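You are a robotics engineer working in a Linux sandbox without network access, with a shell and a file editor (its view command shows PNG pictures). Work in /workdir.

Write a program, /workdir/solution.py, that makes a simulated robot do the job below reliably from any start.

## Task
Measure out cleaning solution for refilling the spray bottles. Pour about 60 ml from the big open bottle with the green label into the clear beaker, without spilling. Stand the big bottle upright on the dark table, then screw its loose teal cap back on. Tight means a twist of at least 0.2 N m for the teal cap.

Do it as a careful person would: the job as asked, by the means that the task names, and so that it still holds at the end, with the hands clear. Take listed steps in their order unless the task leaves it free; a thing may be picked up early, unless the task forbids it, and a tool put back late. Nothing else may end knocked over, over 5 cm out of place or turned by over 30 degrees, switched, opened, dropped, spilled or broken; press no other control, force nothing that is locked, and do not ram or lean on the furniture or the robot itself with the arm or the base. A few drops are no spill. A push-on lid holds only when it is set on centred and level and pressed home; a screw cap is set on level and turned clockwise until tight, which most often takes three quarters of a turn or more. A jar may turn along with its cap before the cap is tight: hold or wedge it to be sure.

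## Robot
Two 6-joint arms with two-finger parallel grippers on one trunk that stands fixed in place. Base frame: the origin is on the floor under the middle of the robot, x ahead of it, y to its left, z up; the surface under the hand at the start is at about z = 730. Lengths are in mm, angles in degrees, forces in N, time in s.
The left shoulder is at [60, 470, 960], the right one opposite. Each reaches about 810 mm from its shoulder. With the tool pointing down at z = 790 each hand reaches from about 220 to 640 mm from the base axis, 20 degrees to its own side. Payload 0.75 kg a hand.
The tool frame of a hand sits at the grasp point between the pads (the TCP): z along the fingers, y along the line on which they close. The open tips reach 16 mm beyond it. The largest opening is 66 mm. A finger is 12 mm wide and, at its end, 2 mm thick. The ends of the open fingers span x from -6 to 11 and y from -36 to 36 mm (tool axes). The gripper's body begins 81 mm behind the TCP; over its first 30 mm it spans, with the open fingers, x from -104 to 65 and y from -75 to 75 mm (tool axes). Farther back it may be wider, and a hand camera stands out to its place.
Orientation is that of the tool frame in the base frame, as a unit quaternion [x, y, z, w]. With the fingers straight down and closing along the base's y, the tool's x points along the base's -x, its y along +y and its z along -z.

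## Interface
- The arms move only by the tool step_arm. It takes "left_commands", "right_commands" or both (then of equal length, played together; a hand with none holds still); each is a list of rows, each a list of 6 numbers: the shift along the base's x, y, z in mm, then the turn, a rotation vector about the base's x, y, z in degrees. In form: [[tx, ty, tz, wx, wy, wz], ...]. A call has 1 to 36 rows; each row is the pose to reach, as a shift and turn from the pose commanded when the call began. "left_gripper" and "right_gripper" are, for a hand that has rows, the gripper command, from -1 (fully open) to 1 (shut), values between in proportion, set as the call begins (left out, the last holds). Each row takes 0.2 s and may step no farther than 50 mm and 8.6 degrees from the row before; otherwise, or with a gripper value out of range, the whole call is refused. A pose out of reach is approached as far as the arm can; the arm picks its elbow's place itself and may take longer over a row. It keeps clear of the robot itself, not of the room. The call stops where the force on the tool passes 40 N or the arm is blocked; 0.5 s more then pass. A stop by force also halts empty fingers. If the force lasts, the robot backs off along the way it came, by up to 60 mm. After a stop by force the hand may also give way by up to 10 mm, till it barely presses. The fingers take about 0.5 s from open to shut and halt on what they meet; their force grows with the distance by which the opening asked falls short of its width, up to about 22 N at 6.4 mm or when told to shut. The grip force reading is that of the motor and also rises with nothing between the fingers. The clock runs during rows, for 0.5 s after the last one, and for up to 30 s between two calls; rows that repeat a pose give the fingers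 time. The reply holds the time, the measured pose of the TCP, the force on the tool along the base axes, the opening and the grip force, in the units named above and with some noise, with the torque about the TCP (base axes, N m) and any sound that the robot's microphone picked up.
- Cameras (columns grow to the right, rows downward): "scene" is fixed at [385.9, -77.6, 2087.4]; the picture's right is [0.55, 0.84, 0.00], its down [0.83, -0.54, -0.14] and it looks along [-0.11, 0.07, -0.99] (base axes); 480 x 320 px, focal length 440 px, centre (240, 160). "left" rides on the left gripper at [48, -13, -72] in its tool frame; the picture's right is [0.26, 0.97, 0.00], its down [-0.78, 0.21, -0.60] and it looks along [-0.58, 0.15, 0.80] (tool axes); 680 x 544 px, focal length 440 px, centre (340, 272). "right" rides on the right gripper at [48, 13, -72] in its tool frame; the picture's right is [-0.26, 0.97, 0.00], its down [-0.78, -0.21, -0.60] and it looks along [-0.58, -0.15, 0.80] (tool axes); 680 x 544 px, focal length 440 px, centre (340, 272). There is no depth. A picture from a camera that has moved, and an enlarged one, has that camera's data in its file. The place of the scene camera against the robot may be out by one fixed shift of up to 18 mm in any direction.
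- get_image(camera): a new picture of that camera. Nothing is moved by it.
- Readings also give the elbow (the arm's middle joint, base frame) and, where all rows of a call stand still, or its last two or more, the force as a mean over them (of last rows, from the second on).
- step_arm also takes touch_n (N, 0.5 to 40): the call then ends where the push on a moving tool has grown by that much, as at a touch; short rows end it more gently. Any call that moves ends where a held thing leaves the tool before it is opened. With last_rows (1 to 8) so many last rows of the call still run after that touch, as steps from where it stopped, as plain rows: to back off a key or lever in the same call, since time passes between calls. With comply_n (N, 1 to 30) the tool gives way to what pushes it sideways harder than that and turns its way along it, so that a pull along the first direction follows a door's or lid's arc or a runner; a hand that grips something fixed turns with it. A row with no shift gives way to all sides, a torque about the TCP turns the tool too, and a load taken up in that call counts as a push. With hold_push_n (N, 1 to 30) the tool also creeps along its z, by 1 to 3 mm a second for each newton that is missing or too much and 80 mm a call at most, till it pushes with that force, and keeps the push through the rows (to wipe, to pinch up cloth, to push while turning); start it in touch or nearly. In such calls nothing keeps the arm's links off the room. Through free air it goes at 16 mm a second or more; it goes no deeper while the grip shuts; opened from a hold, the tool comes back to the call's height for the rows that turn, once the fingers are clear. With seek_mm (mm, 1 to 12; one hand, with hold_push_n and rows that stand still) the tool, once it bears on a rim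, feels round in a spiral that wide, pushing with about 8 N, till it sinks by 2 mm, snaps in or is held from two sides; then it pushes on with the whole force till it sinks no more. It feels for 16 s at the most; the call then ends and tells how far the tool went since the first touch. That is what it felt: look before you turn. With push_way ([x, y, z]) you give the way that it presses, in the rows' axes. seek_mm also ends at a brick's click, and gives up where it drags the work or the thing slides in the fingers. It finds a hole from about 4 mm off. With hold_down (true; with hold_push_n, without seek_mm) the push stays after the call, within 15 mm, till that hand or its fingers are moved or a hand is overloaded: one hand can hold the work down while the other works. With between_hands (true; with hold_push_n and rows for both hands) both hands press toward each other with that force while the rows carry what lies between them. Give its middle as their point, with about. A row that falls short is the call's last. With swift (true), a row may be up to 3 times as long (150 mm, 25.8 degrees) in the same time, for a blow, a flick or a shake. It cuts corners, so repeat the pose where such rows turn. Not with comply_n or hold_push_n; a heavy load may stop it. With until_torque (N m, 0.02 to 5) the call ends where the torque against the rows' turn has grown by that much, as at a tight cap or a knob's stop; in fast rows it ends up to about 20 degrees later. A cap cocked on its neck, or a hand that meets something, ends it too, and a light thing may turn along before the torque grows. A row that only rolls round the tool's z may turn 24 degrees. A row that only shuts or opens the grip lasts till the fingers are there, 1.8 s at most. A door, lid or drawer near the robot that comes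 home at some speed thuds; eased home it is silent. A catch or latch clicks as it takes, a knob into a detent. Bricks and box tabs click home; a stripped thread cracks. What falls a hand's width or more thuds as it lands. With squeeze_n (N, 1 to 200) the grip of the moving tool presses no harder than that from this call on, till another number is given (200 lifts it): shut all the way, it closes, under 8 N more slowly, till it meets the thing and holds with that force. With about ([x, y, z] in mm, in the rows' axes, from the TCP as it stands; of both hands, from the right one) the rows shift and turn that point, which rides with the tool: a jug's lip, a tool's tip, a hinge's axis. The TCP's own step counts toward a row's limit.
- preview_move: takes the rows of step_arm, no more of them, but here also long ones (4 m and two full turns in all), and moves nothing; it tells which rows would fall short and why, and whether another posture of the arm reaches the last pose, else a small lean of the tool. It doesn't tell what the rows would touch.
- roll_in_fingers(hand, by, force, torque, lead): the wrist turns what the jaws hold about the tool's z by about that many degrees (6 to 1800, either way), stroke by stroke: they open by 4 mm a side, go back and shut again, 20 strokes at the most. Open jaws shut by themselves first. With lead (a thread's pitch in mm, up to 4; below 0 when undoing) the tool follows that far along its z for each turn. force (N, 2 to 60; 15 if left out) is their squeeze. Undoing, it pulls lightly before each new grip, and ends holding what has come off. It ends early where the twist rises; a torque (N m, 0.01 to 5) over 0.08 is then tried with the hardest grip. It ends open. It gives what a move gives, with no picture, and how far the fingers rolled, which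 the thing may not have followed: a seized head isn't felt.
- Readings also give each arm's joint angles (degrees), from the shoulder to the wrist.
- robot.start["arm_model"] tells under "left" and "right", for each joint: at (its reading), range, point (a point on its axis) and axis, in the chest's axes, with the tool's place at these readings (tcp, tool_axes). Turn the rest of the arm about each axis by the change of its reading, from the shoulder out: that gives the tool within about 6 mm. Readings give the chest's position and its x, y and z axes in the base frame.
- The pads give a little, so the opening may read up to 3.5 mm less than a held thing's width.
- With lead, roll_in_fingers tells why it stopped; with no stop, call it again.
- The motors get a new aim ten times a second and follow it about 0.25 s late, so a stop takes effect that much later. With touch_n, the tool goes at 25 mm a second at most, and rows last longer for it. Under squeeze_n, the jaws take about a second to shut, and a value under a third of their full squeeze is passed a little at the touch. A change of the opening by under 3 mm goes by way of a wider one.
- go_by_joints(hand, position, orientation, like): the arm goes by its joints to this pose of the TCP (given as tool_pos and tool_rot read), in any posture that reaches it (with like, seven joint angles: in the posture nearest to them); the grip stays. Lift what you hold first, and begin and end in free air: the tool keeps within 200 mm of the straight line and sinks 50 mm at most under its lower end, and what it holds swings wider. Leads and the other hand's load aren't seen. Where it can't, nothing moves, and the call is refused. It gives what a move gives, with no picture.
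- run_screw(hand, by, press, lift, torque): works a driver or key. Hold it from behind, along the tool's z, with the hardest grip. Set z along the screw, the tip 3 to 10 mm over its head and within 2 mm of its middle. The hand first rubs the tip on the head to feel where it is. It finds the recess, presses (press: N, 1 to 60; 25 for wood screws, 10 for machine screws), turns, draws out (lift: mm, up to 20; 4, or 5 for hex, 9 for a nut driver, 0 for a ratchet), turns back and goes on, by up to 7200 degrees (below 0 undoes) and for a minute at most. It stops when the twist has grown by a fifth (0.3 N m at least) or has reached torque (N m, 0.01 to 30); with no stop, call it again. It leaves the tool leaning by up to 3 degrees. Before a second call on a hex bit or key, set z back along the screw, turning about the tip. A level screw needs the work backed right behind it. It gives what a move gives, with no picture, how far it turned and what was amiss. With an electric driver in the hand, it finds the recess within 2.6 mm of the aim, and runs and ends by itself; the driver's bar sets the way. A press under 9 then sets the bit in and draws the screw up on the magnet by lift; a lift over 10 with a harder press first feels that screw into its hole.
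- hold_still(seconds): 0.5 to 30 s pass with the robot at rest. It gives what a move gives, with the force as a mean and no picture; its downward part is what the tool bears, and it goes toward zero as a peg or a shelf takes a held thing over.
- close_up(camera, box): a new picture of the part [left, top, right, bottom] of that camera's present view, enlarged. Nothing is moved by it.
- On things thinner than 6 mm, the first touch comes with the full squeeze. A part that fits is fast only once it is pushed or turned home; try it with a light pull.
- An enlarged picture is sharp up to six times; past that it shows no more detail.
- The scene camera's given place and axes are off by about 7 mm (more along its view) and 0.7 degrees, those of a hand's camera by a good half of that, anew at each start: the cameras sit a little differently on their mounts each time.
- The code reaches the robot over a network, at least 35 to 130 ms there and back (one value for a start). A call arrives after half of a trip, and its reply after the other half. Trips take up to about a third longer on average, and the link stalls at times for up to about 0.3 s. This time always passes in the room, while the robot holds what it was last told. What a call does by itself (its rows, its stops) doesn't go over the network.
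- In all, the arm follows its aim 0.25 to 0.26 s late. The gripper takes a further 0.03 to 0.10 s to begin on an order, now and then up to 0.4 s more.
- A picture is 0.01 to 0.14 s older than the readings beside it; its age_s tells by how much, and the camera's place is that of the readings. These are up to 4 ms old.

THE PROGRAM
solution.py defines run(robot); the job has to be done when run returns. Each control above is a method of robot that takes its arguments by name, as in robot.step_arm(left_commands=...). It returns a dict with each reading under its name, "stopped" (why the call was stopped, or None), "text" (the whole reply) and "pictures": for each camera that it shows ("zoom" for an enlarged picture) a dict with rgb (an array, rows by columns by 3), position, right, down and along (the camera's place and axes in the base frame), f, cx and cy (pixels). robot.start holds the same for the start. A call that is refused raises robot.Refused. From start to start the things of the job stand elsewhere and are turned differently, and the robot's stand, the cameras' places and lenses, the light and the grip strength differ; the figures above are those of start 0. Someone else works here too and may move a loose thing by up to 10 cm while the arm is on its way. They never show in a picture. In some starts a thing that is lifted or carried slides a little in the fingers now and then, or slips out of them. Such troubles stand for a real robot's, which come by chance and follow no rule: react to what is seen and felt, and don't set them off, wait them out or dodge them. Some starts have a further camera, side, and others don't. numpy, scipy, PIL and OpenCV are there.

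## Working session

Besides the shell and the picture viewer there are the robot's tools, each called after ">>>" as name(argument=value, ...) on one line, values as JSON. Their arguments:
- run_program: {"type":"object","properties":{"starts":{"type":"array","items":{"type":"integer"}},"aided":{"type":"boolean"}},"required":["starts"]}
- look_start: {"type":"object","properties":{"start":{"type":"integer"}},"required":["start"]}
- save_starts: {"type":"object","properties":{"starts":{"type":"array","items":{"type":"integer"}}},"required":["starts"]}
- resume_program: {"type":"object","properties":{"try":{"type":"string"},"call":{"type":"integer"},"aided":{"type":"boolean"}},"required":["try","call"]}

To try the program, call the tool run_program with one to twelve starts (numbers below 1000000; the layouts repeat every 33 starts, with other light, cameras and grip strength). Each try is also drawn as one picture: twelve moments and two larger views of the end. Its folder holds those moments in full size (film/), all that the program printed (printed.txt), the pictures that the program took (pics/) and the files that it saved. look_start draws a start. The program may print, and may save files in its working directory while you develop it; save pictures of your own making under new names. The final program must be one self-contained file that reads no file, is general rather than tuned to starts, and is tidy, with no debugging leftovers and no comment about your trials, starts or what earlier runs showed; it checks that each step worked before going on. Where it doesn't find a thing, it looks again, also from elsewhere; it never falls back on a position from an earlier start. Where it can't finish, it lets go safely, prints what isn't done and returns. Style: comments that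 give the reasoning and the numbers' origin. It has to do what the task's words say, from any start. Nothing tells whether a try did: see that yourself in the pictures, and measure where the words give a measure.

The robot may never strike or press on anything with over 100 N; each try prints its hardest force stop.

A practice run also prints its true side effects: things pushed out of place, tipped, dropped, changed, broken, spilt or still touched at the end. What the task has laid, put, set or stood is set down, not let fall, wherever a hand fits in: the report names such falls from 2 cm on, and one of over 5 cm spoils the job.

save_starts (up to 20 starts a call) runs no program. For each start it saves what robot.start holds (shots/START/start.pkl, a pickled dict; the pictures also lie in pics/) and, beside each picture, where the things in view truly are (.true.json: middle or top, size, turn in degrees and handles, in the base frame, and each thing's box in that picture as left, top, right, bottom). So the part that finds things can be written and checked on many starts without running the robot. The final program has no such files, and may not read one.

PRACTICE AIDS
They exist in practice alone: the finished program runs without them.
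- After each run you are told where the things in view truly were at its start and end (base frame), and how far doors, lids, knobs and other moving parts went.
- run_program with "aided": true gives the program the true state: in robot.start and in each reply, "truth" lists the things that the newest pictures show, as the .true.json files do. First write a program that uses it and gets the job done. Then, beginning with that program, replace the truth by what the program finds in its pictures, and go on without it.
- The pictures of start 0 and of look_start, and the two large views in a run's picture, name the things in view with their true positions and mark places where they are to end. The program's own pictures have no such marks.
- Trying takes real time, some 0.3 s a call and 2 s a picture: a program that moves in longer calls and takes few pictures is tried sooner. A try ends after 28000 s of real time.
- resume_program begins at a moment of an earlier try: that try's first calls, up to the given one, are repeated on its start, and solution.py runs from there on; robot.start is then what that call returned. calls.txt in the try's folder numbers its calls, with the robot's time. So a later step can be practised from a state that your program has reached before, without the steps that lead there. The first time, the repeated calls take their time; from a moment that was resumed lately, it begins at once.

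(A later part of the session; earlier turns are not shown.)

```bash
cd /workdir && wc -l src/*.py && ls dev runs 2>/dev/null | head -120
```

```text
  123 src/10_geometry.py
   48 src/15_things.py
  329 src/20_arm.py
  209 src/30_calibration.py
   39 src/40_survey.py
  126 src/50_finding.py
   55 src/55_outline.py
  128 src/60_table.py
  217 src/70_grasps.py
  188 src/80_pour.py
   98 src/85_cap.py
  213 src/90_job.py
 1773 total
dev:
__pycache__
build.py
cache_3629_359.pkl
cal.py
chk.py
ck_in.pkl
ck_over.pkl
ck_s99.pkl
core.py
cp.py
e1.py
e2.py
e20.py
e3.py
e4.py
e5.py
e6.py
e7.py
e8.py
ed.py
fing.py
fit1.py
fit2.py
fit3.py
frc.py
fric.py
full.py
gz.py
lg.py
lib0.py
m.py
map.py
mkck.py
mont.py
nt.sh
ortho.py
rec.py
reg.py
sv.py
syn.py
t.py
tab.py

runs:
002_start1
004_start1
005_start8
006_start21
006_start8
007_start12
008_start22
009_start22
010_start22
011_start22
011_start31
011_start6
012_start33
012_start36
012_start37
012_start39
012_start42
012_start44
012_start46
012_start48
012_start52
012_start54
012_start59
012_start60
013_start22
014_start22
015_start22
016_start22
017_start22
018_start22
019_start22
020_start22
021_start22
022_start22
023_start100
023_start101
023_start108
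023_start99
024_start99
025_start99
026_start132
026_start133
026_start134
026_start141
026_start150
```

```bash
cd /workdir && cat src/10_geometry.py src/15_things.py src/20_arm.py
```

```text
from copy import copy
from functools import cached_property

import cv2
import numpy as np
from scipy.optimize import least_squares
from scipy.spatial.distance import cdist
from scipy.spatial.transform import Rotation

TABLE_Z = 730.0            # given in the task
UP = np.array([0.0, 0.0, 1.0])
HANDS = ("left", "right")


class Failure(Exception):
    """A step could not be done."""


class Stopped(Failure):
    """An arm was stopped on its way."""


# ---------------------------------------------------------------- geometry

def turn(vector):
    """Rotation matrix of a rotation vector in degrees."""
    return cv2.Rodrigues(np.radians(np.asarray(vector, float)))[0]


def turn_vector(matrix):
    return np.degrees(Rotation.from_matrix(matrix).as_rotvec())


def unit(vector):
    vector = np.asarray(vector, float)
    return vector / (np.linalg.norm(vector, axis=-1, keepdims=True) + 1e-12)


def heading(yaw):
    """Level unit vector, yaw degrees to the left of straight ahead."""
    return np.array([np.cos(np.radians(yaw)), np.sin(np.radians(yaw)), 0.0])


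def bearing(vector):
    return float(np.degrees(np.arctan2(vector[1], vector[0])))


def tool_axes(yaw, pitch):
    """Fingers towards yaw and pitch degrees below level, closing along a level line, the
    camera on the lower (or, pointing down, the rear) side."""
    z = heading(yaw) * np.cos(np.radians(pitch)) - UP * np.sin(np.radians(pitch))
    y = heading(yaw + 90)
    return np.column_stack([np.cross(y, z), y, z])


def above(place, height):
    """The point that high over the table at a place."""
    return np.array([place[0], place[1], TABLE_Z + height])


class View:
    """A picture with its pinhole camera; the rows of axes are right, down and along."""

    def __init__(self, picture, position=None, axes=None):
        self.picture = picture
        self.rgb = picture["rgb"]
        self.f = picture["f"]
        # The given centre counts from the picture's corner, arrays from a pixel's middle.
        self.centre = np.array([picture["cx"], picture["cy"]]) - 0.5
        if position is None:
            position = picture["position"]
            u, _, v = np.linalg.svd([picture["right"], picture["down"], picture["along"]])
            axes = u @ v
        self.position, self.axes = np.array(position, float), axes
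        self.hidden = np.zeros(self.rgb.shape[:2], bool)       # by the camera's own fingers

    def project(self, points):
        local = (np.asarray(points, float) - self.position) @ self.axes.T
        return self.centre + self.f * local[..., :2] / np.maximum(local[..., 2:], 1e-3)

    def rays(self, pixels):
        flat = (np.asarray(pixels, float) - self.centre) / self.f
        return np.concatenate([flat, np.ones_like(flat[..., :1])], -1) @ self.axes

    def on_plane(self, pixels, z):
        rays = self.rays(pixels)
        return self.position + rays * (z - self.position[2]) / rays[..., 2:]

    def inside(self, pixels, margin=0):
        size = np.array(self.rgb.shape[1::-1])
        return ((pixels >= margin) & (pixels <= size - 1 - margin)).all(-1)

    @cached_property
    def steep(self):
        """Where the view looks down by over 25 degrees; flatter rays show the table too foreshortened."""
        rays = self.rays(np.mgrid[:self.rgb.shape[0], :self.rgb.shape[1]][::-1].transpose(1, 2, 0))
        return unit(rays)[..., 2] < -np.sin(np.radians(25))

    def shows(self, pixels, margin=0):
        return self.inside(pixels, margin) & (sample(self.hidden.view(np.uint8), pixels) == 0)

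    def box(self, point, radius):
        """The box for a close-up of a ball round the point, within the picture and at most six times."""
        size = np.array(self.rgb.shape[1::-1])
        half = self.f * radius / max((point - self.position) @ self.axes[2], 1.0)
        half = size * np.clip(half / size[1], 1 / 12, 1 / 2)
        middle = np.clip(self.project(point), half, size - half)
        return np.concatenate([middle - half, middle + half])


def sample(image, pixels):
    """The image's values at fractional pixels, in the shape of the pixels' array."""
    flat = np.asarray(pixels, np.float32).reshape(-1, 2)
    count = len(flat)
    grid = np.resize(flat, (count // 1024 + 1, 1024, 2))     # remap wants sides under 32767
    values = cv2.remap(image, grid, None, cv2.INTER_LINEAR, borderMode=cv2.BORDER_REPLICATE)
    return values.reshape(-1, *image.shape[2:])[:count].reshape(pixels.shape[:-1] + image.shape[2:])


def blur(image, sigma):
    return cv2.GaussianBlur(image, (0, 0), sigma)


# ---------------------------------------------------------------- the things of the job

PLATE_X, PLATE_TOP = 185.0, 860.0          # the front edge of the plate that carries the arms (measured)


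class Shape:
    """A round thing, as convex parts whose outlines show. A part lists (radius, height) from the
    thing's foot up, as measured in close-ups; a single pair is a ring."""

    def __init__(self, name, *parts):
        self.name, self.parts = name, [np.array(part, float) for part in parts]
        self.radius, self.height = np.vstack(self.parts).max(0)

    def mesh(self, count=12):
        """Points on the surface, in rings at most 25 mm apart."""
        profile = np.vstack(self.parts)
        profile = profile[profile[:, 1].argsort()]
        heights = np.linspace(0, self.height, int(self.height / 25) + 2)
        return rings(zip(np.interp(heights, profile[:, 1], profile[:, 0]), heights), count)

    def outline(self, view, foot, axes):
        """Points in space, evenly spread along each part's outline in this view, and their normals there."""
        points, normals, spacing = [], [], self.radius / 13
        for part in self.parts:
            mesh = foot + rings(part, 90) @ axes.T
            hull = cv2.convexHull(view.project(mesh).astype(np.float32), returnPoints=False).ravel()
            corners = mesh[np.append(hull, hull[0])]
            lengths = np.append(0, np.linalg.norm(np.diff(corners, axis=0), axis=1).cumsum())
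            here, next_ = (np.column_stack([np.interp(np.arange(0, lengths[-1] - 0.2, spacing) + ahead, lengths, row)
                                            for row in corners.T]) for ahead in (0, 0.2))
            points.append(here)
            normals.append(unit(view.project(next_) - view.project(here)) @ [[0, -1], [1, 0]])
        return np.vstack(points), np.vstack(normals)


def rings(profile, count):
    angles = np.linspace(0, 2 * np.pi, count, endpoint=False)
    return np.vstack([np.column_stack([r * np.cos(angles), r * np.sin(angles), 0 * angles + z]) for r, z in profile])


NECK = Shape("bottle's neck", [(11.9, 142.4), (11.2, 152.2), (10.7, 155.5)])
BOTTLE = Shape("bottle", [(30, 0), (32, 3), (32, 116), (31, 122), (29, 127), (25, 132), (20, 136), (15, 138)],
               *NECK.parts)
HEAD = Shape("bottle's head", [(32, 112)] + list(BOTTLE.parts[0][2:]), *NECK.parts, NECK.parts[0][-1:])
BEAKER = Shape("beaker", [(33.5, 1), (35, 95)], [(33.5, 1)], [(35, 95)])
CAP = Shape("cap", [(12.8, 0), (13, 13.4), (10.1, 24), (9.3, 25.2)])


# ---------------------------------------------------------------- the arms

JOINTS = [0, 1, 3, 4, 5, 6]      # the third of the seven readings is no joint on this arm
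# The wrist is singular when straight, so rows can't lead from one of these postures to the other.
OVERHAND = np.array([45.0, 20, 0, 70, 0, 90, 0])       # wrist bent down
SIDEWAYS = np.array([45.0, 30, 0, 120, 0, -45, 0])     # wrist bent up
# Command minus reading (degrees) of a joint that has just moved up or down: friction and sag,
# measured on this type of arm. They are only first values, each move corrects them.
LAG_UP = np.array([0.16, -0.2, 0, 0.0, 0.1, 0.1, 0.1])
LAG_DOWN = np.array([-0.13, -2.4, 0, -0.75, -0.1, -0.2, -0.1])
ROW_MM, ROW_DEG, MAX_ROWS = 48.0, 8.3, 36              # just under step_arm's limits
STRETCHED = 12.0                                       # the elbow's reading when the arm is straight
WRIST_BEHIND, LINK_RADIUS = 200.0, 45.0                # from the arm model, and measured in pictures


def block(*spans):
    """Points that fill a box, at most 25 mm apart."""
    return np.stack(np.meshgrid(*[np.linspace(a, b, int(abs(b - a) / 25) + 2) for a, b in spans]), -1).reshape(-1, 3)


# The open hand in the tool frame, from the given spans and pictures of it: the fingers' ends, their
# roots, their rail, the stalk on one side of that and the camera on the other.
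FINGER_ENDS = np.vstack([block((-6, 11), (33 * side, 38 * side), (-8, 16)) for side in (-1, 1)])
HAND = np.vstack([FINGER_ENDS] + [block((-33, 25), (38 * side, 60 * side), (-65, -42)) for side in (-1, 1)]
                 + [block((-40, 35), (-75, 75), (-111, -81)), block((-104, -60), (-28, 28), (-111, -81)),
                    block((25, 75), (-35, 35), (-105, -58))])


class Arm:
    """One arm: its kinematics, the errors of its readings, and moves that make up for friction.
    Poses are (position, axes) and are true ones, unless said otherwise."""

    def __init__(self, body, hand):
        self.body, self.hand = body, hand
        start = body.robot.start
        model = start["arm_model"][hand]
        chest, chest_axes = np.array(start["chest position"]), np.array(start["chest axes"])
        self.model_at = np.array(model["at"])
        self.limits = np.array(model["range"])
        self.points = chest + np.array(model["point"]) @ chest_axes
        self.joint_axes = unit(np.array(model["axis"]) @ chest_axes)
        self.model_tcp = chest + np.array(model["tcp"]) @ chest_axes
        self.model_axes = Rotation.from_matrix((np.array(model["tool_axes"]) @ chest_axes).T).as_matrix()
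        self.shoulder = self.points[1]
        self.offsets = np.zeros(7)                     # true angle minus reading
        self.base_shift = np.zeros(3)                  # true place of the arm minus the model's
        position, axes = self.read_pose()
        camera = View(start["pictures"][hand])
        self.camera_place = (camera.position - position) @ axes      # in the tool frame
        self.camera_axes = self.given_camera_axes = camera.axes @ axes
        self.lag_up, self.lag_down = LAG_UP.copy(), LAG_DOWN.copy()
        self.command = self.angles()
        self.roll_sign = np.sign(self.joint_axes[6] @ self.model_axes[:, 2])
        self.grasp = None                              # while the fingers are shut on something

    def forward(self, angles):
        """Pose and Jacobian (per degree) of the arm model at these angles."""
        axes, shift = np.eye(3), np.zeros(3)
        spins, pivots = np.zeros((7, 3)), np.zeros((7, 3))
        for j in JOINTS:
            spins[j], pivots[j] = axes @ self.joint_axes[j], axes @ self.points[j] + shift
            axes = axes @ turn(self.joint_axes[j] * (angles[j] - self.model_at[j]))
            shift = pivots[j] - axes @ self.points[j]
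        position = axes @ self.model_tcp + shift
        jacobian = np.vstack([np.radians(np.cross(spins, position - pivots)).T, spins.T])
        return position, axes @ self.model_axes, jacobian

    def inverse(self, position, axes, like):
        """Angles at which the arm model has this pose, by damped Newton steps, or None."""
        angles = np.array(like, float)
        weights = np.array([1, 1, 1, 3, 3, 3.0])       # a degree counts as 3 mm
        for _ in range(40):
            now, now_axes, jacobian = self.forward(angles)
            error = np.concatenate([position - now, turn_vector(axes @ now_axes.T)]) * weights
            if np.linalg.norm(error) < 0.02:
                return angles
            jacobian = jacobian * weights[:, None]
            step = jacobian.T @ np.linalg.solve(jacobian @ jacobian.T + 0.01 * np.eye(6), error)
            angles += step * min(1.0, 20 / np.abs(step).max())
        return None

    def solve(self, position, axes, like):
        """Readings at which the tool truly has this pose, in the posture of like, or None."""
        angles = self.inverse(position - self.base_shift, axes, like + self.offsets)
        if angles is None:
            return None
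        angles = angles - self.offsets
        angles[6] = (angles[6] + 180) % 360 - 180
        within = (self.limits[:, 0] <= angles) & (angles <= self.limits[:, 1])
        return angles if within[JOINTS].all() and angles[3] > STRETCHED and angles[5] * like[5] > 0 else None

    def ease(self, angles):
        """How far the arm is from trouble, on the scale of millimetres of room: from its limits, from
        the wrist's singular point, and from a straight elbow. With that, the shoulder's friction is read
        as 40 N and stops a lift in free air: under 68 degrees if the bottle is held out sideways."""
        spare = np.minimum(angles - self.limits[:, 0], self.limits[:, 1] - angles)[JOINTS].min()
        return min(4 * spare, 2 * (abs(angles[5]) - 8), angles[3] - (63 if angles[5] < 0 else 52))

    def solid(self, angles):
        """The arm as balls: their middles and radii."""
        position, axes = self.pose(angles)
        elbow = self.points[3]
        for j in (1, 0):
            spin = turn(self.joint_axes[j] * (angles[j] - self.model_at[j]))
            elbow = self.points[j] + spin @ (elbow - self.points[j])
        wrist = position - WRIST_BEHIND * axes[:, 2]
        links = np.vstack([np.linspace(position - 140 * axes[:, 2], wrist, 3),
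                           np.linspace(wrist, elbow, 10), np.linspace(elbow, self.shoulder, 8)])
        return np.vstack([position + HAND @ axes.T, links]), np.repeat([0, LINK_RADIUS], [len(HAND), len(links)])

    @property
    def other(self):
        return next(arm for arm in self.body.arms.values() if arm is not self)

    def read(self, name):
        return self.body.readings[self.hand + "_" + name]

    def read_pose(self):
        return np.array(self.read("tool_pos")), Rotation.from_quat(self.read("tool_rot")).as_matrix()

    def angles(self, picture=None):
        """The joints' readings, refined by the tool's pose, which is read more finely; a picture of
        this hand states its camera's axes more finely still."""
        coarse = np.array(self.read("joint angles"))
        position, axes, jacobian = self.forward(coarse)
        read_position, read_axes = self.read_pose()
        rounding = [2.0] * 3 + [4.0] * 3               # variances, as multiples of the joints'
        if picture is not None:
            read_axes, rounding = View(picture).axes.T @ self.given_camera_axes, [2.0] * 3 + [0.1] * 3
        error = np.concatenate([read_position - position, turn_vector(read_axes @ axes.T)])
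        return coarse + jacobian.T @ np.linalg.solve(jacobian @ jacobian.T + np.diag(rounding), error)

    def pose(self, angles=None):
        position, axes, _ = self.forward((self.angles() if angles is None else angles) + self.offsets)
        return position + self.base_shift, axes

    def view(self, picture, angles=None):
        """A picture of this hand's camera, with the camera's true place."""
        position, axes = self.pose(self.angles(picture) if angles is None else angles)
        return View(picture, position + axes @ self.camera_place, self.camera_axes @ axes.T)

    def look(self, point=None, radius=None):
        """A new view; given a point, a close-up of the ball of this radius round it."""
        if point is None:
            picture = self.call("get_image", camera=self.hand)["pictures"][self.hand]
        else:
            whole = self.view(self.body.robot.start["pictures"][self.hand], self.angles())
            picture = self.body.close_up(self.hand, whole.box(point, radius))
        view = self.view(picture)
        view.hidden = finger_mask(self, picture, self.read("width"))
        return view

    def call(self, control, **arguments):
        return self.body.call(control, **arguments)

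    def send(self, commands, hold=1, grip=None, **options):
        """Play commanded joint angles as rows, in as many calls as it takes."""
        commands = list(commands) + [commands[-1]] * hold
        poses = [self.forward(angles)[:2] for angles in [self.command] + commands]
        rows = []
        for (before, before_axes), (after, after_axes), first, last in zip(
                poses, poses[1:], [self.command] + commands, commands):
            parts = int(max(np.linalg.norm(after - before) / ROW_MM, np.abs(last - first).max() / ROW_DEG,
                            np.linalg.norm(turn_vector(after_axes @ before_axes.T)) / ROW_DEG)) + 1
            rows += [first + (last - first) * (k + 1) / parts for k in range(parts)]
        if grip is not None:
            options[self.hand + "_gripper"] = grip
        while rows:
            origin, origin_axes, _ = self.forward(self.command)
            poses = [self.forward(angles)[:2] for angles in rows[:MAX_ROWS]]
            options[self.hand + "_commands"] = [
                np.concatenate([position - origin, turn_vector(axes @ origin_axes.T)]).tolist()
                for position, axes in poses]
            reply = self.call("step_arm", **options)
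            self.command, rows = rows[:MAX_ROWS][-1], rows[MAX_ROWS:]
            self.check_stop(reply)

    def check_stop(self, reply):
        if reply["stopped"] or "out of reach" in reply["text"]:
            self.command = self.angles()               # a stop sets it to the measured pose
            note("STOP", self.hand, len(self.body.robot.log) - 1, self.angles(), reply["stopped"])
            raise Stopped("the %s arm was stopped: %s" % (self.hand, reply["stopped"] or "out of reach"))

    @property
    def sag(self):
        """The lead at which a joint's spring just bears its load."""
        return (self.lag_up + self.lag_down) / 2

    def jump(self, position, axes, posture, tries=3):
        """Go to a pose by the joints, through free air, where only their friction can stop the arm."""
        angles = self.solve(position, axes, posture)
        if angles is None:
            raise Failure("the %s arm can't reach %s" % (self.hand, np.round(position)))
        command = np.clip(angles + self.sag, *self.limits.T)
        aim, aim_axes, _ = self.forward(command)
        reply = self.call("go_by_joints", hand=self.hand, position=aim.tolist(),
                          orientation=Rotation.from_matrix(aim_axes).as_quat().tolist(), like=command.tolist())
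        self.command = command
        try:
            self.check_stop(reply)
        except Stopped:
            if tries == 1:
                raise
            self.jump(position, axes, posture, tries - 1)

    def follow(self, poses, free=True):
        """Go through the poses, one a row. Each joint's command leads by its lag for the way in which
        it is to move. In free air, a joint that ends short or beyond shows how that lag has changed."""
        angles = begin = self.angles()
        lead, way, commands = self.sag, np.zeros(7), []
        for position, axes in poses:
            target = self.solve(position, axes, angles)
            if target is None or np.abs(target - angles).max() > 90:
                raise Failure("the %s arm can't reach %s" % (self.hand, np.round(position)))
            moves = (np.abs(target - angles) > 0.02) & (np.abs(target - begin) > 0.08)
            way = np.where(moves, np.sign(target - angles), way)
            lead = np.where(moves, np.where(way > 0, self.lag_up, self.lag_down), lead)
            # A stretched arm lifts by half a degree a row at most: speed adds to the shoulder's friction.
            parts = 1 + max(int(2 * (angles[1] - target[1])), 0) * (angles[3] < 95)
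            commands += list(np.linspace(angles, target, parts + 1)[1:] + lead)
            angles = target
        self.send(commands)
        if free:
            # Moves under a degree end at random, as the joints stick and slip by some tenths.
            error = 0.7 * np.clip(angles - self.angles(), -1.5, 1.5) * (np.abs(angles - begin) > 1)
            self.lag_up += error * np.where(way > 0, 1, 0.5)       # half is put down to the sag
            self.lag_down = np.minimum(self.lag_down + error * np.where(way < 0, 1, 0.5), self.lag_up)

    def move(self, position, axes=None, step=20.0):
        """Go in a straight line, step mm a row. Friction may keep the arm under its aim or stop it there:
        it then goes on. A stop above the aim means that it has met something."""
        axes = self.pose()[1] if axes is None else axes
        for _ in range(4):
            try:
                self.follow(line(self.pose(), (position, axes), step, 6))
            except Stopped:
                if self.pose()[0][2] > position[2]:
                    raise
            else:
                if self.pose()[0][2] > position[2] - 9:
                    return
            step = min(step, 6)
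        raise Failure("the %s arm doesn't get up to %s" % (self.hand, np.round(position)))

    def shift(self, by, step=20.0):
        self.move(self.pose()[0] + by, step=step)

    def centre(self, position):
        """Bring the tool's axis within a millimetre of a position, if the joints let it. Their
        smallest slip is about 0.3 degrees, which is that little only at the wrist's short lever."""
        for _ in range(4):
            now, axes, jacobian = self.forward(self.angles() + self.offsets)
            error = (position - self.base_shift - now) @ axes[:, :2]
            if np.linalg.norm(error) < 1:
                break
            levers = axes[:, :2].T @ jacobian[:3, 4:6]
            change = np.clip(np.linalg.solve(levers, error), -1.5, 1.5)
            needed = np.abs(change) * np.linalg.norm(levers, axis=0) > 0.6
            command = self.angles() + self.sag
            command[4:6] += needed * (change + 0.15 * np.sign(change))
            self.send([command])

    def press(self, place, lowest, firmness):
        """Go down over a place till the tool stays firmness mm over its aim (each is worth 1 to 2 N).
        False if it gets to the lowest height first."""
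        aim, axes = self.pose()
        for _ in range(40):
            now = self.pose()[0]
            if now[2] - aim[2] > firmness or now[2] < lowest:
                break
            aim = np.append(aim[:2] + 0.5 * (place[:2] - now[:2]), aim[2] - 3)
            self.follow([(aim, axes)], free=False)
        return now[2] - aim[2] > firmness

    def roll(self, degrees, step=8.0, hold=0):
        """Turn about the tool's z with the last joint alone."""
        change = np.zeros(7)
        change[6] = degrees * self.roll_sign
        count = int(abs(degrees) / step) + 1
        self.send([self.command + change * (k + 1) / count for k in range(count)], hold=hold)

    def rolled(self):
        """The last joint's reading, counted about the tool's z."""
        return self.angles()[6] * self.roll_sign

    def relax(self):
        """Take the strain off the joints: under strain they creep, and spring when the grip opens."""
        self.send([self.angles() + self.sag])

    def set_grip(self, command):
        self.send([self.command], hold=3, grip=command)
        return self.read("width")


def line(first, last, step, step_deg):
    """Poses along a straight line, without the first."""
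    shift, spin = last[0] - first[0], turn_vector(last[1] @ first[1].T)
    count = int(max(np.linalg.norm(shift) / step, np.linalg.norm(spin) / step_deg)) + 1
    return [(first[0] + shift * k / count, turn(spin * k / count) @ first[1]) for k in range(1, count + 1)]


class Body:
    """The robot with its latest readings, its arms and its scene camera."""

    def __init__(self, robot):
        self.robot = robot
        self.readings = dict(robot.start)
        self.arms = {hand: Arm(self, hand) for hand in HANDS}
        self.scene = View(robot.start["pictures"]["scene"])

    def call(self, control, **arguments):
        try:
            reply = getattr(self.robot, control)(**arguments)
        except self.robot.Refused as refusal:
            raise Failure("%s was refused: %s" % (control, refusal))
        self.readings.update(reply)
        return reply

    def scene_view(self, picture):
        return View(picture, self.scene.position, self.scene.axes)

    def look(self, point, radius):
        """The scene camera's close-up of the ball of this radius round a point."""
        return self.scene_view(self.close_up("scene", self.scene.box(point, radius)))

    def close_up(self, camera, box):
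        return self.call("close_up", camera=camera, box=[int(round(side)) for side in box])["pictures"]["zoom"]
```

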